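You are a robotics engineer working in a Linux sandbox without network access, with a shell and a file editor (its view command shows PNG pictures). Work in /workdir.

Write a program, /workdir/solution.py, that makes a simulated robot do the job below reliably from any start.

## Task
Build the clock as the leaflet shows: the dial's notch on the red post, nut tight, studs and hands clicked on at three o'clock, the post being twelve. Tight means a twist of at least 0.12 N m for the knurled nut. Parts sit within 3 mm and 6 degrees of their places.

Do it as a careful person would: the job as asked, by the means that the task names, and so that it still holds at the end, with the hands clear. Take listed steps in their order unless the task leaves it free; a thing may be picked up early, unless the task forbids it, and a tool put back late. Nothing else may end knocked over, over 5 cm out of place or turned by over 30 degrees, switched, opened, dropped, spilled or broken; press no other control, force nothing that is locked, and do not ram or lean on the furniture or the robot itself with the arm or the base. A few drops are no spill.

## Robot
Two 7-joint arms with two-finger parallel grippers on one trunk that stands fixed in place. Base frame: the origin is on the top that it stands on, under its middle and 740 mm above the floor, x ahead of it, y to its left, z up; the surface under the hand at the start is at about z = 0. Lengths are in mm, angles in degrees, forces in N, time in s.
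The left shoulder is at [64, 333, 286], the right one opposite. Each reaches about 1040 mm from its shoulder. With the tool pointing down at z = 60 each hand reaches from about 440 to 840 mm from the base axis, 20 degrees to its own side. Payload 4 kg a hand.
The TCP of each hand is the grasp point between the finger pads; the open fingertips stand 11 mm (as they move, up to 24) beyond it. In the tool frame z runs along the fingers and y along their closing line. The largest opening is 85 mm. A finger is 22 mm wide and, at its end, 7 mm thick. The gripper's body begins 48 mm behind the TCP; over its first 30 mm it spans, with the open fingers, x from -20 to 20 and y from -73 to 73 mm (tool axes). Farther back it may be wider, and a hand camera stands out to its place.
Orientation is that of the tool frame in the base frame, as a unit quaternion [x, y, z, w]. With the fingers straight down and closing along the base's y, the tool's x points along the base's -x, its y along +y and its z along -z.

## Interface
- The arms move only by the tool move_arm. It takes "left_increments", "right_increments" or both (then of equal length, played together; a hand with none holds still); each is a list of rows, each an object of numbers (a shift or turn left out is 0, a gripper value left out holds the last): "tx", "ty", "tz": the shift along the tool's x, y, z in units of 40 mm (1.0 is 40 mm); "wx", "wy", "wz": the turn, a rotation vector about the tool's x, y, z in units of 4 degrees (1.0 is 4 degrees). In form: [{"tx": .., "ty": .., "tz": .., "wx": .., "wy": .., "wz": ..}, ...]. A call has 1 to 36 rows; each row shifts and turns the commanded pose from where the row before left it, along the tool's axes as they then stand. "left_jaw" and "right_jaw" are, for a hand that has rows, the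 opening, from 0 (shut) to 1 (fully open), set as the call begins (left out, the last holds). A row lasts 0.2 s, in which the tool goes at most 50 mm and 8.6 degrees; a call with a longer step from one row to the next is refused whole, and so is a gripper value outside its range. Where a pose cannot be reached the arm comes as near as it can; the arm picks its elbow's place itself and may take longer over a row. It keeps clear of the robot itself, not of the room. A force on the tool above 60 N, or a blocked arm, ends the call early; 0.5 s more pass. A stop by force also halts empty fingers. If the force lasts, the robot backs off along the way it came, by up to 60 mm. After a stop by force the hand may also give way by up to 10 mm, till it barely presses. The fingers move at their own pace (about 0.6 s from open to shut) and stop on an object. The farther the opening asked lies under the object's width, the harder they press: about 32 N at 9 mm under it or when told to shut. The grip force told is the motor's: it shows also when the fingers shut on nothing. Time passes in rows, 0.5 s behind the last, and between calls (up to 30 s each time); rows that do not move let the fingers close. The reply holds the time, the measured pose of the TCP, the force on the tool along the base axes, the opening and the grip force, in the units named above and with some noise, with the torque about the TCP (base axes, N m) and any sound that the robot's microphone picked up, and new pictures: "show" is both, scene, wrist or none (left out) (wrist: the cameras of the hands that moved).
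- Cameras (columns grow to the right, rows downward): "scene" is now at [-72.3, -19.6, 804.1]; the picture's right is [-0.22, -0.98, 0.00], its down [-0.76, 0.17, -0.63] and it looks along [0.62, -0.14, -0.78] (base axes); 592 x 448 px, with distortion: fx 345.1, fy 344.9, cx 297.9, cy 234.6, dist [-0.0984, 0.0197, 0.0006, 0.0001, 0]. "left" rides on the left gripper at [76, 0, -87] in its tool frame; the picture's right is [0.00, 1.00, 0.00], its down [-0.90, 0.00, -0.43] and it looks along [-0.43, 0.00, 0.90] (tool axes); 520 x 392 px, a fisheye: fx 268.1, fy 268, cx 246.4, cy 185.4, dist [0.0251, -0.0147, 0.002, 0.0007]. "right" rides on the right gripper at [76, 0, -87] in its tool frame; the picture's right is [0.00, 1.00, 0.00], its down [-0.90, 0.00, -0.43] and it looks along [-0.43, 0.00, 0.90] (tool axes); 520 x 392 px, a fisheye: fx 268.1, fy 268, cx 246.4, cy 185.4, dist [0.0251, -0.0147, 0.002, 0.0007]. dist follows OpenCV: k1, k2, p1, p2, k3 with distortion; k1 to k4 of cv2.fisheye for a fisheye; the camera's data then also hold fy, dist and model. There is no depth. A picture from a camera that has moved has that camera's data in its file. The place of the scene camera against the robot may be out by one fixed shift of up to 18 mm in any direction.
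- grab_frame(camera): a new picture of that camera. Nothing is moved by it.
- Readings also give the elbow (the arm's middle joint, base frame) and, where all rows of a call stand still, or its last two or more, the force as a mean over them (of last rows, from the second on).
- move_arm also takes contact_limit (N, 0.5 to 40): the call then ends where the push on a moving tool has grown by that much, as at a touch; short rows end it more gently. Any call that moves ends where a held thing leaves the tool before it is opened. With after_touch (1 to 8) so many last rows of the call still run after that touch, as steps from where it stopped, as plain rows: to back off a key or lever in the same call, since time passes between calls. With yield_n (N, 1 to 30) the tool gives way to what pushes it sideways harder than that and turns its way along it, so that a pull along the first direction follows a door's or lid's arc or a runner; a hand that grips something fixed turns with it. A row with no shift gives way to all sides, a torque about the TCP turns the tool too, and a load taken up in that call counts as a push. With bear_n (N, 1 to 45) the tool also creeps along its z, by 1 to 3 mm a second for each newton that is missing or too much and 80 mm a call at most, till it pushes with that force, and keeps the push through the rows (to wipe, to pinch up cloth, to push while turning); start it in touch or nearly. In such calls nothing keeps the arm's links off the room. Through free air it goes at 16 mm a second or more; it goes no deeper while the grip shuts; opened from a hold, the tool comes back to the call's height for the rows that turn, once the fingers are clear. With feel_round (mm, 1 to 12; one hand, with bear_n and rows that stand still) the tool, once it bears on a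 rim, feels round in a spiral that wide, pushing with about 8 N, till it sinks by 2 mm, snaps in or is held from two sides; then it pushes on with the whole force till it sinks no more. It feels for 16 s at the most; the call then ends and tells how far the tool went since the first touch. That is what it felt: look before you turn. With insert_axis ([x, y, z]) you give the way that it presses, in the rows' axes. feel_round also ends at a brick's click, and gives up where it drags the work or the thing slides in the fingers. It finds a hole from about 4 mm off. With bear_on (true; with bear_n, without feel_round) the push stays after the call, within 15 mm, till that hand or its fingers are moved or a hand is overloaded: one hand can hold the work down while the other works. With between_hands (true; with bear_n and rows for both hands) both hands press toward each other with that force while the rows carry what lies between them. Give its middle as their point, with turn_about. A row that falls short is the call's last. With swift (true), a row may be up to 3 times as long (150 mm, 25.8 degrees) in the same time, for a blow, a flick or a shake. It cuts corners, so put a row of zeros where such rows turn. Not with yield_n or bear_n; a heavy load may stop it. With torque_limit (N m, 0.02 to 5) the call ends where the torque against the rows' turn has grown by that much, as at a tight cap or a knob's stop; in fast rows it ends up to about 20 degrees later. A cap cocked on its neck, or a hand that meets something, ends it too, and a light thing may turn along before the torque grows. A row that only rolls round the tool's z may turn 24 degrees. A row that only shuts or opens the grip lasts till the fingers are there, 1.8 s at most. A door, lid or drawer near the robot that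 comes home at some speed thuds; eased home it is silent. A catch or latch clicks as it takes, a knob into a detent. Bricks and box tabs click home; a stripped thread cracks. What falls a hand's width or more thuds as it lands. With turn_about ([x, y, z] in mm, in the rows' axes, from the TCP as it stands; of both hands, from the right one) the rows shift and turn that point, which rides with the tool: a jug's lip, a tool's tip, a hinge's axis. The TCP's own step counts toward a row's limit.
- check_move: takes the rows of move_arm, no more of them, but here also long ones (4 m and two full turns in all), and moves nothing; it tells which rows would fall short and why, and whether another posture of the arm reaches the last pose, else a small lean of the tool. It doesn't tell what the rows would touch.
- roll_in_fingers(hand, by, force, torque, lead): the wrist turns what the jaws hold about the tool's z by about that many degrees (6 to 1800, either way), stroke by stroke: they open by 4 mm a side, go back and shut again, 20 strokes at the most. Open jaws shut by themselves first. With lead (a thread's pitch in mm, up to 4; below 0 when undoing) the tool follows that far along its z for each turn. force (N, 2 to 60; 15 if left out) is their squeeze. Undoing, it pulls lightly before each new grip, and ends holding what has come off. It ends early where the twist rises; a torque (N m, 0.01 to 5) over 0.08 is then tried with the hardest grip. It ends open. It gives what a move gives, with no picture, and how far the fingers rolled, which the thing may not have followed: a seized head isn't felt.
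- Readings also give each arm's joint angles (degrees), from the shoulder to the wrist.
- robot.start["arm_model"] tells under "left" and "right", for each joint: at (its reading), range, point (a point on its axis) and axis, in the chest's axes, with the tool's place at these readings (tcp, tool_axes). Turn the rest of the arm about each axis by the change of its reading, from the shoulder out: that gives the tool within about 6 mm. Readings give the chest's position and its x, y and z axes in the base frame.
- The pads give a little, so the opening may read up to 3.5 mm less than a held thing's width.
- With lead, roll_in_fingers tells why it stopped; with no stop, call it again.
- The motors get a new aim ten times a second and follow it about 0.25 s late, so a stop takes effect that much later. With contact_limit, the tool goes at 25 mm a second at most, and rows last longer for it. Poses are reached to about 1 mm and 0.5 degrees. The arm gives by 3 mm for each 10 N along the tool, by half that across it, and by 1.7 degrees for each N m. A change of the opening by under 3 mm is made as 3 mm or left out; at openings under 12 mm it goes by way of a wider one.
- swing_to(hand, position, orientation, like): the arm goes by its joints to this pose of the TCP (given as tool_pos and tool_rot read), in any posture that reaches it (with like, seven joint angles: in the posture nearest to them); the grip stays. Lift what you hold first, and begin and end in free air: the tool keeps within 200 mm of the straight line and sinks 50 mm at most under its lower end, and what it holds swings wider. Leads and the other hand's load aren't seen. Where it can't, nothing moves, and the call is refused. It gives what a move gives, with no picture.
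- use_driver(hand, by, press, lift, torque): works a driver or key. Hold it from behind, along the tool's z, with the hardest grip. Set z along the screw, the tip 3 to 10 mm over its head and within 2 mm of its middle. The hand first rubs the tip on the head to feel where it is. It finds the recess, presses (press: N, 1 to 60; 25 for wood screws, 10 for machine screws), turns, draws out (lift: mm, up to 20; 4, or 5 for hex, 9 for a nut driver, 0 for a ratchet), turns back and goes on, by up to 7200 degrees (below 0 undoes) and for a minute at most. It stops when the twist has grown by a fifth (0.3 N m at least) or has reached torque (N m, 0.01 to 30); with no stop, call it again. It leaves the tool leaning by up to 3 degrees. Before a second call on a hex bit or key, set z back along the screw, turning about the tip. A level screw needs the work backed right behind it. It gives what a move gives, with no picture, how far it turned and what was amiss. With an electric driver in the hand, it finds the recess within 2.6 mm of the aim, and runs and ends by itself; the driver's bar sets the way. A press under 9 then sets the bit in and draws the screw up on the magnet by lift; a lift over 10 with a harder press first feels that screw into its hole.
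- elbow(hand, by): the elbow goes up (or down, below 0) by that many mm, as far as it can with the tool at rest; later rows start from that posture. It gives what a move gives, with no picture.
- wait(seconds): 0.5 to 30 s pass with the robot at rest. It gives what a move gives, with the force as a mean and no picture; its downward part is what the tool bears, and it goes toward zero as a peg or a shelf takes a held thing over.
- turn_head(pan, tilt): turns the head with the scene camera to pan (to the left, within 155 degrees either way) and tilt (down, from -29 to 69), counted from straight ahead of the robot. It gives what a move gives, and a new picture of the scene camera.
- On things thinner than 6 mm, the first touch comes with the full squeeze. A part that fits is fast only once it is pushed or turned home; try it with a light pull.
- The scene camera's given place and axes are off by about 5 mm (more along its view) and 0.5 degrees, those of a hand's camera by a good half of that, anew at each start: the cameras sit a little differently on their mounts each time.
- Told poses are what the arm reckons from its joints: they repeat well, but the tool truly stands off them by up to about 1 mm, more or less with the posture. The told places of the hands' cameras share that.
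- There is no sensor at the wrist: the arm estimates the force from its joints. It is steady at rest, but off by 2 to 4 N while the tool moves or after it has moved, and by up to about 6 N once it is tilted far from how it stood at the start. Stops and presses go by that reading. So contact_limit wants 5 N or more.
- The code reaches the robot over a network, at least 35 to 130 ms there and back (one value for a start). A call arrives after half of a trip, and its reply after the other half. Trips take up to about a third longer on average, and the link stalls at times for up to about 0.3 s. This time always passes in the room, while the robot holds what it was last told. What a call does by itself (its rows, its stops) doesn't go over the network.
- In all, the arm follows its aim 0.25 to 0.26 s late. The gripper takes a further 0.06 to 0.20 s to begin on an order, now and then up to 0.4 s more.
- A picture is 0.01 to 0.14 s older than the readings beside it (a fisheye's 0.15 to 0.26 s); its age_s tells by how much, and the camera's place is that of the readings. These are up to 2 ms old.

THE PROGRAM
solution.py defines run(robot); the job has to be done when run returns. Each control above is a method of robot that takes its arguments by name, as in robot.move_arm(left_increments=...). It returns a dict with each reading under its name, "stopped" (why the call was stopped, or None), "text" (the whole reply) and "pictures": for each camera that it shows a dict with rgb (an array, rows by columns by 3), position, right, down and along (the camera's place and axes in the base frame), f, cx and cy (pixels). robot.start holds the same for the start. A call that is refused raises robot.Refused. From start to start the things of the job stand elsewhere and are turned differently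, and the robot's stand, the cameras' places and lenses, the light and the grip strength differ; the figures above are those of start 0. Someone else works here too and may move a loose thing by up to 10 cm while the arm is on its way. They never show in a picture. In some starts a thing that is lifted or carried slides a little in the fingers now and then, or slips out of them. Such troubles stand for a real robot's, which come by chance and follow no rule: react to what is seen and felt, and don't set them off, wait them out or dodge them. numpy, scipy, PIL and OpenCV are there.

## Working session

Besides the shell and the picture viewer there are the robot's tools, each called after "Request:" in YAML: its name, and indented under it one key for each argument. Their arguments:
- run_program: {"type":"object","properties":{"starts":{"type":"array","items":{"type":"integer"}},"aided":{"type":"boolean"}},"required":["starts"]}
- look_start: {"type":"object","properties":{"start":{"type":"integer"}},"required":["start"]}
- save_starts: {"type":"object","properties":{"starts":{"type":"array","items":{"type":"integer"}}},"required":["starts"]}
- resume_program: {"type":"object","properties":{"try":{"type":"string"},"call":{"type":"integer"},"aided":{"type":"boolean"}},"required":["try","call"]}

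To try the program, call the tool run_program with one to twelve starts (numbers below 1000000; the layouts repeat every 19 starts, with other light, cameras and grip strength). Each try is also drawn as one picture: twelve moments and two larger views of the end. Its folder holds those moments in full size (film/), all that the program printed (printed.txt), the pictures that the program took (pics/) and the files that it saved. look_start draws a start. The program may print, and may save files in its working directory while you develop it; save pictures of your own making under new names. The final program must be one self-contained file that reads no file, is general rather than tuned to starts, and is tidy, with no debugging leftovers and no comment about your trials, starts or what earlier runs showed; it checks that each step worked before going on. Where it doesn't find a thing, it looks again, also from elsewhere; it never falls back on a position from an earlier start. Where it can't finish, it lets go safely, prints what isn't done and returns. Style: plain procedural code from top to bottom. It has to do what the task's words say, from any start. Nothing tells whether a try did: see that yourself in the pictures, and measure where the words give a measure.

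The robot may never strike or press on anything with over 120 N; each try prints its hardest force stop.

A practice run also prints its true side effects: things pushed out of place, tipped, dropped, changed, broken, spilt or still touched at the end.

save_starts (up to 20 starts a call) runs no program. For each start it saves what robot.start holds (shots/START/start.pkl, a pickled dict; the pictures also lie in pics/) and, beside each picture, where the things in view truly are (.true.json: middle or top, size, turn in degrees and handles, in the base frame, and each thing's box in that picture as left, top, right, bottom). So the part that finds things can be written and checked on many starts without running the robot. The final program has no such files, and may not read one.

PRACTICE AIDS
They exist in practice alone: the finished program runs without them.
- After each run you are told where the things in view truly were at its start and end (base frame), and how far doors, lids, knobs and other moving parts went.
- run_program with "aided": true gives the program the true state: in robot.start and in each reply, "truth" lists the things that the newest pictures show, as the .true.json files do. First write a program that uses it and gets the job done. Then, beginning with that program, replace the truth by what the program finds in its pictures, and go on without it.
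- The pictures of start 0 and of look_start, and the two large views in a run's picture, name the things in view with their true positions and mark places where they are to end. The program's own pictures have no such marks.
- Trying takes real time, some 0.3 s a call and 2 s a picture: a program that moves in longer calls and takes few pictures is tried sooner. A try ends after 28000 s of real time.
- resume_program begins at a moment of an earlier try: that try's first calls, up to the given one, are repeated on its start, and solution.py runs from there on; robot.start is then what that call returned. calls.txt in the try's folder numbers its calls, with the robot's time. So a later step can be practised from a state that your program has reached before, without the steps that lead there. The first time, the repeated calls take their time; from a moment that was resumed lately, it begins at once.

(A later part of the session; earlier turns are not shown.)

```bash
cd /workdir && wc -l src/*.py && cat src/a_core.py
```

```text
  327 src/a_core.py
  125 src/b_fit.py
  126 src/c_jig.py
  155 src/d_find.py
  187 src/e_grasp.py
  148 src/f_dial.py
  223 src/g_steps.py
   64 src/h_turn.py
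   32 src/y_run.py
   45 src/zdev.py
 1432 total
"""Builds the poured wall clock in its jig, in the leaflet's order.

Lengths are in mm, angles in degrees, forces in N. A "place" is [x, y, z, yaw] in the base frame.
"""
from itertools import product

import cv2
import numpy as np
from scipy.ndimage import map_coordinates, uniform_filter1d
from scipy.spatial.transform import Rotation

# The robot.
SHOULDER = np.array([60.0, -330.0, 286.0])      # of the right arm, which does the work
WRIST, REACH = 310.0, 715.0                     # TCP to wrist, and shoulder to wrist at most
CAMERA = np.array([76.0, 0.0, -87.0])           # in the tool's axes
UP, STILL = np.array([0.0, 0.0, 1.0]), np.zeros(3)
TRAVEL_Z = 125.0                                # TCP height at which a held part clears everything on the board

# What is fixed on the board, in the board's axes: middle, half sizes and top.
BOARD, RACK, BAR = (0, 0, 380, 167, 6), (265, -17, 66, 12, 18), (270, -92, 45, 4, 16)
HAND_RESTS = [(204, 61, 31, 7, 18), (214, 116, 41, 7, 18)]
PEDESTAL = (-225, 22, 36)

# The clock in its jig: the height of each part's underside, and the radius of the stud holes and the posts.
SEAT = {"movement": 36.0, "rubber washer": 52.0, "dial": 55.0, "brass washer": 61.0, "nut": 62.6, "stud": 61.0,
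        "hour hand": 71.6, "minute hand": 78.1}
BUSH_TOP, SHAFT_TOP = 70.5, 84.5
DIAL_RADIUS, HOLE_RADIUS, RED_POST_RADIUS = 85.0, 68.75, 82.0

# Everything that the program knows while it runs.
known = {}


class Trouble(Exception):
    """A step that cannot be completed."""


# ---------------------------------------------------------------- geometry

def heading(angle):
    return np.array([np.cos(np.radians(angle)), np.sin(np.radians(angle)), 0.0])


def angle_of(vector):
    return np.degrees(np.arctan2(vector[1], vector[0]))


def wrap(angle, period=360.0):
    return (angle + period / 2) % period - period / 2


def turn(vector):
    """Rotation matrix of a rotation vector in degrees."""
    return Rotation.from_rotvec(vector, degrees=True).as_matrix()


def turn_vector(matrix):
    return Rotation.from_matrix(matrix).as_rotvec(degrees=True)


def at(xy, z):
    return np.array([xy[0], xy[1], z], float)


def apart(a, b):
    return float(np.hypot(a[0] - b[0], a[1] - b[1]))


def to_base(place, points):
    return np.asarray(points, float) @ turn(UP * place[3]).T + place[:3]


def to_local(place, points):
    return (np.asarray(points, float) - place[:3]) @ turn(UP * place[3])


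def downward(yaw, lean=0.0):
    """Tool pointing down, its camera looking along yaw, the fingers leaning that way by lean."""
    return turn(UP * yaw) @ turn([0.0, 180.0 - lean, 0.0])


# ---------------------------------------------------------------- moving the arms

def command(name, **arguments):
    known["reply"] = getattr(known["robot"], name)(**{key: value for key, value in arguments.items() if value is not None})
    known["sounds"] += str(known["reply"].get("heard", ""))
    return known["reply"]


def pose(hand="right"):
    reply = known["reply"]
    return np.array(reply[hand + "_tool_pos"], float), Rotation.from_quat(reply[hand + "_tool_rot"]).as_matrix()


def gap(hand="right"):
    return known["reply"][hand + "_finger_gap"]


def force(hand="right"):
    return np.array(known["reply"][hand + "_ft_force"], float)


def tip_reach(opening):
    """How far the fingertips stand beyond the TCP at this opening."""
    return np.sqrt(57.4 ** 2 - (opening / 2 - 5.4) ** 2) - 33.1


def follow(hand, poses, step=45.0, swing=8.0, still=0, jaw=None, **options):
    """Goes through the poses on straight lines, from the pose last commanded."""
    position, rotation = known["aim"][hand]
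    rows = []
    for goal, goal_rotation in poses:
        spin = turn_vector(rotation.T @ goal_rotation)
        rolls_only = np.linalg.norm(goal - position) < 0.01 and np.hypot(*spin[:2]) < 0.01
        count = int(max(np.linalg.norm(goal - position) / step, np.linalg.norm(spin) / (22 if rolls_only else swing))) + 1
        for i in range(count):
            shift = (rotation @ turn(spin * i / count)).T @ (goal - position) / count
            values = np.r_[shift / 40, spin / count / 4]
            rows.append(dict(zip(("tx", "ty", "tz", "wx", "wy", "wz"), map(float, values))))
        position, rotation = np.array(goal, float), goal_rotation
    rows += [{}] * still
    if jaw is not None:
        options[hand + "_jaw"] = float(np.clip(jaw / 85, 0, 1))
    known["aim"][hand] = position, rotation
    for first in range(0, len(rows), 36):
        reply = command("move_arm", **{hand + "_increments": rows[first:first + 36]}, **options)
        if reply["stopped"]:
            known["aim"][hand] = pose(hand)
            break
    return reply


def move(position, rotation=None, hand="right", **options):
    rotation = known["aim"][hand][1] if rotation is None else rotation
    return follow(hand, [(np.array(position, float), rotation)], **options)


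def shift(vector, hand="right", **options):
    return move(known["aim"][hand][0] + vector, None, hand, **options)


def approach(position, rotation, lifts=(14.0, 7.0, 0.0), limit=8):
    """Comes down to a pose in steps, taking out after each what the arm is off. False where it touches on the way."""
    trim = np.zeros(3)
    for number, lift in enumerate(lifts):
        goal = position + lift * UP
        step = 30 if number == 0 else 2.5
        if move(goal + trim, rotation, step=step, contact_limit=limit if number else None)["stopped"]:
            return False
        trim = np.clip(trim + 0.7 * (goal - pose()[0]) / (1 + 0.4 * number), -2, 2)
    return True


def set_jaw(opening):
    shift(STILL, jaw=opening, still=2)


def yaw_of(rotation):
    return angle_of(rotation[:, 1]) - 90


def bearing(point):
    return angle_of(point[:3] - SHOULDER)


def roll_of(yaw, point):
    """The yaw of a downward tool against its arm; the wrist covers about 15 to 345 of it."""
    return (yaw - bearing(point)) % 360


def roll_now():
    """The tool's roll, with the wrist joint telling which turn of it this is."""
    position, rotation = known["aim"]["right"]
    rough = known["reply"]["right_joint angles"][6] + 170
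    return rough + wrap(roll_of(yaw_of(rotation), position) - rough)


def lean_for(point):
    """The lean that a tool at roll 180 needs to work at a far point."""
    return -float(np.clip((apart(point, SHOULDER) - 680) / 4, 0, 45))


def reachable(position, rotation, margin=0):
    wrist = at(position, max(position[2], 100)) - WRIST * rotation[:, 2]
    return np.linalg.norm(wrist - SHOULDER) < REACH - margin and abs(roll_of(yaw_of(rotation), position) - 180) < 165 - margin


def travel(position, yaw, lean=0.0, height=TRAVEL_Z, **options):
    """Takes the tool over everything to a new pose, rolling the way that the wrist allows. False where it falls short."""
    start, rotation = known["aim"]["right"]
    rolls = roll_now(), roll_of(yaw, position)
    leans = np.degrees(np.arctan2(rotation[:, 2] @ heading(yaw_of(rotation)), -rotation[2, 2])), lean
    a, b = at(start, max(start[2], height)), at(position, max(position[2], height))
    poses = [(a, rotation)] if a[2] > start[2] + 1 else []
    parts = int(max(abs(rolls[1] - rolls[0]) / 30, apart(a, b) / 170)) + 1
    for part in np.arange(1, parts + 1) / parts:
        point = a + (b - a) * part
        poses.append((point, downward(bearing(point) + np.interp(part, [0, 1], rolls), np.interp(part, [0, 1], leans))))
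    if b[2] > position[2]:
        poses.append((np.array(position, float), downward(yaw, lean)))
    return arrive(poses, **options)


def arrive(poses, still=2, **options):
    """Follows the poses and tells whether the tool got to the last of them."""
    stopped = follow("right", poses, still=still, **options)["stopped"]
    position, rotation = known["aim"]["right"] = pose()
    return not stopped and np.linalg.norm(position - poses[-1][0]) < 6 and np.linalg.norm(turn_vector(rotation.T @ poses[-1][1])) < 3


# ---------------------------------------------------------------- the cameras

def view_of(picture, camera):
    axes = np.array([picture["right"], picture["down"], picture["along"]], float).T
    view = dict(picture, camera=camera, axes=Rotation.from_matrix(axes).as_matrix())
    view["image"] = cv2.GaussianBlur(np.asarray(picture["rgb"], np.float32), (0, 0), 0.6)
    view["free"] = np.ones(view["image"].shape[:2], np.uint8)
    if camera != "scene":
        view["tool"], view["gap"] = pose(camera), gap(camera)
        mask_gripper(view)
    return view


def look(camera="right"):
    return view_of(known["robot"].grab_frame(camera=camera)["pictures"][camera], camera)


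def camera_pose(view):
    """The told pose of the camera, corrected by what was measured of its mount."""
    mount = view["mount"] if "mount" in view else known["mount"][view["camera"]]
    return view["position"] + view["axes"] @ mount[:3], view["axes"] @ turn(mount[3:])


def project(view, points):
    origin, axes = camera_pose(view)
    q, k = (np.asarray(points, float) - origin) @ axes, view["dist"]
    radius = np.maximum(np.hypot(q[..., 0], q[..., 1]), 1e-9)
    if view["model"] == "fisheye":
        bent = np.minimum(np.arctan2(radius, q[..., 2]), 1.6)
        bent = bent * np.polyval([k[3], k[2], k[1], k[0], 1], bent ** 2)
    else:
        bent = np.minimum(radius / np.maximum(q[..., 2], 1e-3), 3.0)
        bent = bent * np.polyval([k[1], k[0], 1], bent ** 2)
    scale = bent / radius
    return np.stack([view["f"] * scale * q[..., 0] + view["cx"], view["fy"] * scale * q[..., 1] + view["cy"]], -1)


def mask_gripper(view):
    """Marks the pixels that the gripper and the lens's rim hide."""
    position, rotation = view["tool"]
    half, tip = view["gap"] / 2, tip_reach(view["gap"])
    hidden = np.zeros_like(view["free"])
    boxes = [(-22, 22, -76, 76, -85, -45)]
    for side in (1, -1):
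        boxes.append((-12, 12, side * (half - 1), side * (half + 9), tip - 38, tip + 1))
        boxes.append((-12, 12, side * (half + 5), side * (half + 16), tip - 38, tip - 14))
        boxes.append((-20, 20, side * (half - 1), side * 76, -50, tip - 36))
    for box in boxes:
        corners = np.array(np.meshgrid(*[np.linspace(box[i], box[i + 1], 4) for i in (0, 2, 4)])).reshape(3, -1).T
        hull = cv2.convexHull(np.round(project(view, corners @ rotation.T + position)).astype(np.int32))
        cv2.fillConvexPoly(hidden, hull, 1)
    rows, columns = np.indices(hidden.shape)
    hidden[np.hypot(columns - view["cx"], rows - view["cy"]) > 285] = 1
    view["free"] = 1 - cv2.dilate(hidden, np.ones((7, 7), np.uint8))


def sample(image, pixels):
    return map_coordinates(image, [pixels[..., 1], pixels[..., 0]], order=1, mode="constant")


def top_view(view, image, middle, z, half, scale):
    """An image of this view as seen on the level z from above: rows along y, columns along x."""
    steps = np.arange(-half, half + scale / 2, scale)
    x, y = np.meshgrid(middle[0] + steps, middle[1] + steps)
    points = np.stack([x, y, np.full_like(x, z)], -1)
    pixels = project(view, points)
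    return sample(image, pixels), sample(view["free"].astype(np.float32), pixels) > 0.99, points


def match(view, image, middle, z, reach, scale, pattern, size, yaws=(0,), count=1):
    """The places within reach of a middle where pattern(x, y) lies best on the image, each with how strongly it shows.

    The pattern is +1 where the image should be high and -1 where it should be low, and spreads out by size."""
    top, seen, points = top_view(view, image, middle, z, reach + size, scale)
    near = np.linalg.norm(points - at(middle, z), axis=2) < reach
    steps = np.arange(-int(size / scale), int(size / scale) + 1) * scale
    x, y = np.meshgrid(steps, steps)
    layers = np.dstack([seen, seen * top]).astype(np.float32)
    best, best_yaw = np.full(top.shape, -9.0), np.zeros(top.shape)
    for yaw in yaws:
        c, s, _ = heading(yaw)
        signs = pattern(c * x + s * y, c * y - s * x)
        score, share = 0.0, 1.0
        for sign in (1, -1):
            kernel = (signs == sign).astype(np.float32) / np.sum(signs == sign)
            weight, total = cv2.split(cv2.filter2D(layers, -1, kernel, borderType=cv2.BORDER_CONSTANT))
            score = score + sign * total / np.maximum(weight, 0.01)
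            share = np.minimum(share, weight)
        better = near & (share > 0.55) & (score > best)
        best[better], best_yaw[better] = score[better], yaw
    peaks = []
    for _ in range(count):
        index = np.unravel_index(np.argmax(best), best.shape)
        peaks.append((np.r_[points[index], best_yaw[index]], float(best[index])))
        best[np.linalg.norm(points - points[index], axis=2) < min(size, 30)] = -9.0
    return peaks


def disc(outer, inner=-np.inf):
    """The signed distance from a disc or a ring."""
    return lambda x, y: np.maximum(np.hypot(x, y) - outer, inner - np.hypot(x, y))


def strip(first, last, half_width):
    """The signed distance from a rectangle that lies along x."""
    return lambda x, y: np.maximum(np.maximum(first - x, x - last), np.abs(y) - half_width)


def rimmed(rim, *shapes):
    """The pattern of a thing made of these shapes: +1 on it and -1 on a rim around it."""
    def pattern(x, y):
        distance = np.min([shape(x, y) for shape in shapes], 0)
        return 2 * (distance < 0) - (distance < rim)

    return pattern
```

```bash
cd /workdir && cat src/b_fit.py src/c_jig.py
```

```text
def brightness(view):
    return np.sqrt(view["image"].mean(2) / 255)


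def darkness(view):
    return -brightness(view)


def red_light(view):
    return view["image"][..., 0] / 255


def yellowness(view):
    return view["image"] @ [1, 1, -2] / (view["image"].sum(2) + 30)


def brassiness(view):
    """Yellowness with the wood toned down."""
    return 2 * np.clip(yellowness(view), 0, 0.5) ** 2


def gleam(view):
    """High on the well lit top of a brass part, low on its wall."""
    return view["image"] @ [0.5, 0.5, -1] / np.sqrt(255 * np.median(view["image"]) + 1)


def warmth(view):
    """Red over blue, as a logarithm: high on wood and brass, low on the blue board."""
    return np.log((view["image"][..., 0] + 8) / (view["image"][..., 2] + 8))


def redness(view):
    return np.log((view["image"][..., 0] + 8) / (view["image"][..., 1] + 8))


# ---------------------------------------------------------------- fitting outlines to pictures
# An outline has a row for each edge point: x, y, z, the outward direction, and the wall's depth below it.

def ring(radius, z, wall=0.0, middle=(0.0, 0.0), count=28):
    """A round edge; a radius below zero makes it the edge of a hole."""
    angles = np.arange(count) * 360 / count
    out = np.c_[np.cos(np.radians(angles)), np.sin(np.radians(angles))]
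    return np.c_[middle + radius * out, np.full(count, z), angles, np.full(count, wall)]


def path(corners, z, wall=0.0, spacing=4.0):
    """Straight edges through these corners, with the thing on their left."""
    rows = []
    for a, b in zip(np.array(corners[:-1], float), np.array(corners[1:], float)):
        count = max(int(apart(a, b) / spacing), 1)
        rows += [[*(a + (b - a) * (i + 1) / (count + 1)), z, angle_of(b - a) - 90, wall] for i in range(count)]
    return np.array(rows)


def box(half_x, half_y, z, wall=0.0, spacing=4.0):
    return path([(half_x, -half_y), (half_x, half_y), (-half_x, half_y), (-half_x, -half_y), (half_x, -half_y)],
                z, wall, spacing)


def draw(view, outline, place):
    """The pixels of an outline at a place, and the outward direction at each of them.

    A wall that faces the camera shows its foot. Two more values in the place tilt the thing."""
    rotation = turn(UP * place[3]) if len(place) == 4 else turn([*place[4:6], 0]) @ turn(UP * place[3])
    angles = np.radians(outline[:, 3])
    out = np.c_[np.cos(angles), np.sin(angles), 0 * angles] @ rotation.T
    points = outline[:, :3] @ rotation.T + place[:3]
    facing = np.sum((camera_pose(view)[0] - points) * out, 1) > 0
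    points = points - np.outer(facing * outline[:, 4], rotation[:, 2])
    pixels = project(view, points)
    along = project(view, points + 0.1 * np.cross(rotation[:, 2], out)) - pixels
    return pixels, np.c_[-along[:, 1], along[:, 0]] / np.linalg.norm(along, axis=1, keepdims=True)


def contrast(view, image, outline, place):
    """How much higher the image is just inside an outline than just outside it."""
    pixels, out = draw(view, outline, place)
    seen = sample(view["free"].astype(np.float32), pixels) > 0.5
    return np.sum((sample(image, pixels - 1.5 * out) - sample(image, pixels + 1.5 * out))[seen]) / max(np.sum(seen), len(seen) / 2)


def find_edges(view, image, pixels, out, width):
    """Where the image falls most steeply across an outline: the pixels, the fall, and which ones are in sight."""
    steps = np.arange(-width - 1, width + 1.01, 0.25)
    grid = pixels[:, None] + out[:, None] * steps[:, None]
    values = sample(image, grid)
    fall = values[:, :-6] - values[:, 6:]
    rows, best = np.arange(len(pixels)), np.clip(fall.argmax(1), 1, fall.shape[1] - 2)
    a, b, c = fall[rows, best - 1], fall[rows, best], fall[rows, best + 1]
    offset = steps[3 + best] + 0.125 * np.clip((a - c) / np.minimum(a - 2 * b + c, -1e-9), -2, 2)
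    seen = sample(view["free"].astype(np.float32), grid[:, ::4]).min(1) > 0.5
    return pixels + out * offset[:, None], np.where((b >= a) & (b >= c), b, 0.0), seen


def fit(views, layer, drawing, start, spread, widths, least=0.02):
    """The values for which drawing(view, values) lies on the edges of the views' layer, and the share that does.

    spread says how far each value may be from its start; widths are the pixels searched in each round."""
    values, spread = np.array(start, float), np.array(spread, float)
    images, free, share = [layer(view) for view in views], np.flatnonzero(spread), 0.0
    for width in widths:
        drawn = [drawing(view, values) for view in views]
        found = [find_edges(view, image, *lines, width) for view, image, lines in zip(views, images, drawn)]
        pixels, out = (np.concatenate(part) for part in zip(*drawn))
        edges, fall, seen = (np.concatenate(part) for part in zip(*found))
        slopes = []
        for index in free:
            moved = values + 0.01 * (np.arange(len(values)) == index)
            change = np.concatenate([drawing(view, moved)[0] for view in views]) - pixels
            slopes.append(np.clip(np.sum(change * out, 1) / 0.01, -30, 30))
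        slopes, miss, good = np.array(slopes).T, np.sum((edges - pixels) * out, 1), seen & (fall > least)
        step = np.zeros(len(free))
        for _ in range(5):
            weight = good / np.hypot(1, (miss - slopes @ step) / (0.3 * width)) / 0.6
            step = np.linalg.lstsq(np.r_[slopes * weight[:, None], np.diag(1 / spread[free])],
                                   np.r_[miss * weight, ((start - values) / np.maximum(spread, 1e-9))[free]], rcond=None)[0]
        values[free] += step
        share = np.sum(good & (np.abs(miss - slopes @ step) < 0.7)) / max(np.sum(seen), 0.25 * len(seen))
    return values, float(share)


def fit_place(views, layer, outline, place, spread, widths=(4, 3, 2, 1.5), least=0.02):
    return fit(views, layer, lambda view, values: draw(view, outline, values), place, spread, widths, least)


# ---------------------------------------------------------------- the board and the jig

JIG_RIM = np.vstack([box(36.8, 36.8, 43)] + [ring(7, 55, middle=HOLE_RADIUS * heading(a)[:2], count=16) for a in (0, 90, 180, 270)])

# Where the hand camera looks for things from: the TCP in the board's axes.
LOOKOUTS = [(250, -25, 190), (250, 120, 190), (30, -25, 190), (30, 110, 190), (420, 20, 190), (-130, -10, 190)]


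def find_board():
    """Finds the blue board with the scene camera."""
    def pattern(x, y):
        return 2 * (strip(-380, 380, 167)(x, y) < 0) - (strip(-410, 410, 197)(x, y) < 0).astype(int) - (strip(-340, 340, 127)(x, y) < 0)

    for pan in (None, -25, -50, 0, 25):
        if pan is not None:
            command("turn_head", pan=pan, tilt=50)
        view = look("scene")
        place, score = match(view, -np.clip(warmth(view), -0.8, 0.8), [650, -300], BOARD[4], 500, 7, pattern, 460, np.arange(46, 226, 2))[0]
        log("board", place, score)
        if score > 0.15:
            known["board"] = np.r_[at(place, 0), place[3]]
            return
    raise Trouble("the work board is not in sight")


def look_out(u, v, z):
    """A view across the board from this point above it."""
    point = to_base(known["board"], [u, v, z])
    lean = lean_for(point + 30 * heading(bearing(point)))
    travel(point, known["board"][3] + (90 if lean == 0 else 50), lean, jaw=85)
    return look()


def measure_board():
    """Corrects the board's place by its stud rack."""
    for lookout in LOOKOUTS[:2] + [(230, -10, 150)]:
        view, board = look_out(*lookout), known["board"]
        rack, _ = match(view, np.clip(warmth(view), -0.3, 0.5), to_base(board, [*RACK[:2], 0]), RACK[4], 70, 2,
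                        rimmed(10, strip(-64, 64, 11)), 80, board[3] + np.arange(-8, 9, 2))[0]
        rack, share = fit_place([view], red_light, box(*RACK[2:4], 0), rack, [5, 5, 0, 3], (5, 4, 3, 2, 1.5))
        log("rack", rack, share)
        if share > 0.55:
            known["board"] = np.r_[to_base(rack, [-RACK[0], -RACK[1], -RACK[4]]), rack[3]]
            return
    raise Trouble("the stud rack is not in sight")


def find_jig():
    """Finds the jig from above the board, then measures it and the mount of the hand camera from four sides."""
    yaw = known["board"][3] - 90
    for u in (100, 20, 200):
        travel(to_base(known["board"], [u, 0, 310]), yaw, jaw=85)
        view = look()
        place, _ = match(view, np.clip(warmth(view), -0.3, 0.5), known["board"], 43, 330, 3, rimmed(19, strip(-35, 35, 35)), 78, np.arange(0, 90, 5))[0]
        views = []
        for way, z in ((0, 150), (90, 110), (180, 100), (270, 130)):
            travel(at(place, z) + heading(yaw + way) * (54 - 0.4 * z), yaw + way)
            views.append(dict(look(), index=len(views)))
        jig, mount, share = calibrate(views, np.r_[place[:2], 0, place[3]])
        log("jig", jig, mount, share)
        if share > 0.7:
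            known["mount"]["right"] = mount
            known["jig"], known["rim"] = np.r_[jig[:3], twelve_way(views, jig)], JIG_RIM
            return
    raise Trouble("the jig is not in sight")


def calibrate(views, jig):
    """The jig's place and the camera's mount that fit these views; each view may be a little off as well."""
    def drawing(outline):
        return lambda view, values: draw(dict(view, mount=values[4:10] + np.r_[values[10:].reshape(-1, 3)[view["index"]], 0, 0, 0]),
                                         outline, values[:4])

    count = 3 * len(views)
    values, _ = fit(views, warmth, drawing(box(36.8, 36.8, 43, 23)), np.r_[jig, np.zeros(6 + count)],
                    [20, 20, 0, 10, 6, 6, 6, 0, 0, 0] + [0] * count, (18, 10, 6), 0.05)
    values, share = fit(views, red_light, drawing(JIG_RIM), values,
                        [20, 20, 0, 10, 6, 6, 6, 0.5, 0.5, 0.5] + [0.4] * count, (5, 4, 3, 2, 1.5, 1.5))
    return values[:4], values[4:10], share


def twelve_way(views, jig):
    """The direction from the jig's middle to its red post."""
    ways = jig[3] + np.arange(4) * 90
    reds = [sum(sample(redness(view), project(view, at(jig, 62) + RED_POST_RADIUS * heading(way))[None])[0] for view in views) for way in ways]
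    return wrap(ways[np.argmax(reds)])


def dial_outline(z=0.0):
    """The dial's rim, its holes and the studs that are in them."""
    holes = [ring(-3.75, z + 6, 0, HOLE_RADIUS * heading(way)[:2], 10) for way in (90, 180, 270) if way not in known["studded"]]
    studs = [ring(-5.9, z + 6, -7.6, HOLE_RADIUS * heading(way)[:2], 16) for way in known["studded"]]
    return np.vstack([ring(84.7, z + 6, 6, count=72)[2:-1]] + holes + studs)


def landmark():
    """What the jig is measured by: its dial once that is on, before that its wooden rim and its posts."""
    return (brightness, dial_outline(SEAT["dial"])) if "dial" in known["fitted"] else (red_light, known["rim"])


def track_jig(view):
    """Measures the jig anew. False where it isn't where it was."""
    jig, share = fit_place([view], *landmark(), known["jig"], [3, 3, 0, 3], (7, 4, 3, 2, 1.5))
    log("  track", jig - known["jig"], share)
    if share > 0.4:
        known["jig"] = jig
    return share > 0.4


def find_jig_again(lean=0.0):
    """Looks for the jig round the place that it was moved from, whatever the hand holds."""
    posts = [lambda x, y, post=HOLE_RADIUS * heading(way): np.hypot(x - post[0], y - post[1]) - 7 for way in (0, 90, 180, 270)]
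    pattern, z = (rimmed(9, disc(DIAL_RADIUS, 70)), 61) if "dial" in known["fitted"] else (rimmed(6, *posts), 55)
    for roll in (180, 110, 250):
        old = known["jig"]
        yaw = bearing(old) + roll
        travel(at(old, 260) + 45 * heading(yaw), yaw, lean)
        view = look()
        place, _ = match(view, landmark()[0](view), old, z, 140, 2, pattern, 95, old[3] + np.arange(-45, 45, 3))[0]
        known["jig"] = np.r_[place[:2], 0, notch_way(view, at(place, SEAT["dial"])) if "dial" in known["fitted"] else twelve_way([view], place)]
        if track_jig(view):
            return
        known["jig"] = old
    raise Trouble("the jig has gone out of sight")
```

```bash
cd /workdir && cat src/d_find.py
```

```text
# ---------------------------------------------------------------- finding the parts

def hand_outline(tip, widest, half_width):
    """The outline of a clock hand that points along x from its hub."""
    return np.vstack([ring(6, 5.5, 2, count=24)[[4, 5, 6, 7, 8, 16, 17, 18, 19, 20]],
                      path([(-7, 3.2), (-16, 3.2), (-16, -3.2), (-7, -3.2)], 5.5, 2, 2),
                      path([(7, -3.2), (widest, -half_width), (tip, 0), (widest, half_width), (7, 3.2)], 5.5, 2, 3)])


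def lying_stud_outline():
    """The outline of a stud on its side, its pin along x."""
    def face(x, radius, offsets):
        return [[x, y, 6 + np.sqrt(radius ** 2 - y ** 2), 180 * (x < 0), 2 * np.sqrt(radius ** 2 - y ** 2)] for y in offsets]

    sides = [[x, side * half, 6, side * 90, 0] for side in (1, -1) for half, xs in ((6, range(-2, 4)), (1.9, (6, 7, 8))) for x in xs]
    return np.array(sides + face(-4, 5, range(-3, 4)) + face(4, 6, (-4.5, -3.5, 3.5, 4.5)) + face(8.8, 2, (-0.5, 0.5)), float)


def part(outline, layer, shapes, length, width, turns=0, tips=(1.5, 3.5), squeeze=9):
    """How a part looks and how it is held.

    length is how far it reaches from its middle, width what the fingers span, turns the angle by which its looks
    repeat; tips are the heights over its underside that the fingertips may go down to."""
    rim = 2.5 + width / 12
    return dict(outline=outline, layer=layer, pattern=rimmed(rim, *shapes), size=length + rim, width=width, turns=turns,
                tips=tips, squeeze=squeeze)


# A part's place is the middle of its underside (of a hand's hub, of a stud's head). A lying stud's pin points along its yaw.
PARTS = {
    "movement": part(box(27.8, 27.8, 15.6, 15.2), darkness, [strip(-28, 28, 28)], 42, 56, 90, tips=(8.5, 11.5)),
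    "rubber washer": part(ring(10.8, 2.5, 2.5), darkness, [disc(11, 4.5)], 11, 22, tips=(-1.5, 0), squeeze=3),
    "brass washer": part(ring(8.3, 1.6, 1.6), yellowness, [disc(8, 4)], 8, 16, tips=(-1.5,), squeeze=9),
    "nut": part(ring(7.85, 8, 7.6), yellowness, [disc(7.8, 3.5)], 8, 16),
    "nut top": part(ring(7.6, 7), gleam, [disc(7.8, 3.5)], 8, 16),
    "stud": part(ring(5.7, 8, 7.6), yellowness, [disc(6)], 6, 12),
    "pin-up stud": part(ring(6.35, 8, 7.6), yellowness, [disc(6)], 6, 12),
    "lying stud": part(lying_stud_outline(), yellowness, [strip(-4, 4, 6), strip(4, 9, 2)], 9, 12, 360, tips=(1.5, 3)),
    "hour hand": part(hand_outline(45, 24, 5.5), darkness, [disc(6), strip(-16, 42, 3.5), strip(14, 32, 5)], 42, 12, 360, tips=(1.2,)),
    "minute hand": part(hand_outline(64, 35, 4.2), darkness, [disc(6), strip(-16, 58, 3.5)], 58, 12, 360, tips=(1.2,)),
}
HANDS = ("hour hand", "minute hand")


def spot(name, view, middle, z, reach, scale, count=1):
    """The likeliest places of a part that lies at about the height z, each with its score."""
    part = PARTS[name]
    middle_z = np.mean(part["outline"][:, 2] - part["outline"][:, 4] / 2)
    yaws = np.arange(0, part["turns"] or 1, min(250 / part["size"], 10))
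    image = brassiness(view) if part["layer"] is yellowness else part["layer"](view)
    peaks = match(view, image, middle, z + middle_z, reach, scale, part["pattern"], part["size"], yaws, count)
    return [(place - [0, 0, middle_z, 0], score) for place, score in peaks]


def measure(name, views, place, play=3.0, shift=3.0):
    """A part's place as these views show it, and the share of its outline that they show there."""
    part = PARTS[name]
    widths = (7, 4, 3, 2, 2) if name == "movement" else (4, 3, 2, 2)
    return fit_place(views, part["layer"], part["outline"], place, [shift, shift, play, 6 * bool(part["turns"])], widths)


def clearest(name, view, places):
    """Of these places, the one where the view shows a part's outline most clearly."""
    image = PARTS[name]["layer"](view)
    return max(places, key=lambda place: contrast(view, image, PARTS[name]["outline"], place))


def locate(name, views, guess):
    """Measures a part near a guess, from a view straight above it and a slanting one."""
    size, origin = PARTS[name]["size"], camera_pose(views[0])[0]
    place, _ = spot(name, views[0], guess, guess[2], 9 + size / 8, 0.3 + size / 100)[0]
    ray = np.r_[(origin - place[:3]) / (origin[2] - place[2]), 0]
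    return measure(name, views, clearest(name, views[1], [place + rise * ray for rise in range(-12, 17)]))


def brass_kind(view, place):
    """Tells the brass parts apart by their middles, as seen from straight above."""
    def rings(layer, *radii):
        image = layer(view)
        return [sample(image, project(view, to_base(place, ring(radius, 6)[:, :3]))) for radius in radii]

    middle, face, ground = (np.median(values) for values in rings(yellowness, 1.5, 4.8, 11))
    pin, head, outside = rings(brightness, 1.8, 3.7, 11)
    if middle - ground < 0.75 * (face - ground):
        return "nut" if pin.mean() < 0.8 * np.median(outside) else "brass washer"
    if head.std() > 0.05 * head.mean():
        return "lying stud"
    return "pin-up stud" if pin.mean() < 0.937 * head.mean() else "stud"


def identify(name, views, guess):
    """What lies near a guess, of the parts that look like this one: its kind, its place and its outline's share."""
    kinds = HANDS if name in HANDS else [name]
    if PARTS[name]["layer"] is yellowness:
        guess, _ = locate(name, views, guess)
        kinds = [brass_kind(views[0], guess)]
    return max(((kind, *locate(kind, views, guess)) for kind in kinds), key=lambda entry: entry[2])


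def resting_height(kind, place):
    """The height of the surface that a measured part rests on, where a known one fits. A stud may stand on its pin."""
    u, v, z = to_local(known["board"], place[:3] + 0.8 * UP)
    levels = [0, SEAT["stud"]] + [top for x, y, half_x, half_y, top in [BOARD, RACK, BAR] + HAND_RESTS
                                  if abs(u - x) < half_x + 4 and abs(v - y) < half_y + 4]
    level = min(levels + [level + 5 for level in levels if kind == "stud"], key=lambda level: abs(level - z))
    return level if abs(level - z) < 3 else z


def on_clock(view, place):
    """Whether the line of sight to a place passes through what has been built so far."""
    origin, radius = camera_pose(view)[0], DIAL_RADIUS + 5 if "dial" in known["fitted"] else 45
    return any(apart(origin + (place[:3] - origin) * (origin[2] - z) / (origin[2] - place[2]), known["jig"]) < radius for z in (50, 70))


def candidates(name, view):
    """The places in a look-out view that may hold a loose part, the likeliest first."""
    found = []
    for place, score in spot(name, view, view["tool"][0], 10, 270, 1.3 + PARTS[name]["size"] / 40, 12):
        u, v, _ = to_local(known["board"], place[:3])
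        if abs(u) < 520 and abs(v) < 190 and not on_clock(view, place):
            fitted, share = measure(name, [view], place, 1.0)
            found.append((score * (0.2 + share), fitted))
    log("  candidates", name, [(round(m, 2), np.round(to_local(known["board"], p[:3])[:2]).tolist()) for m, p in sorted(found, key=lambda entry: -entry[0])[:6]])
    return [place for merit, place in sorted(found, key=lambda entry: -entry[0]) if merit > 0.05]


def close_views(guess):
    """A view from straight above a point and a slanting one."""
    lean, yaw = lean_for(guess), bearing(guess) + np.clip(roll_now(), 150, 210)
    z = max(guess[2] + 70, 120 if apart(guess, known["jig"]) < 230 else 85)
    travel(at(guess, z) - at(downward(yaw, lean) @ CAMERA, 0), yaw, lean, jaw=85)
    above = look()
    travel(at(guess, z), yaw, lean, height=z)
    return above, look()


def guesses(name, hints):
    """Yields places to look for a part at: the hints, then what the look-outs suggest."""
    yield from hints
    for lookout in LOOKOUTS:
        yield from candidates(name, look_out(*lookout))[:3]


def find(name, hints=()):
    """Searches for a loose part; gives its kind, its place and the two close views of it."""
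    tried = []
    for guess in guesses(name, hints):
        if all(apart(guess, other) > 8 for other in tried):
            tried.append(guess)
            views = close_views(guess)
            kind, place, share = identify(name, views, guess)
            log("  found", kind, place, share)
            if kind.endswith(name) and share > 0.45:
                return kind, np.r_[place[:2], resting_height(kind, place), place[3]], views
    raise Trouble("the %s is nowhere in sight" % name)
```

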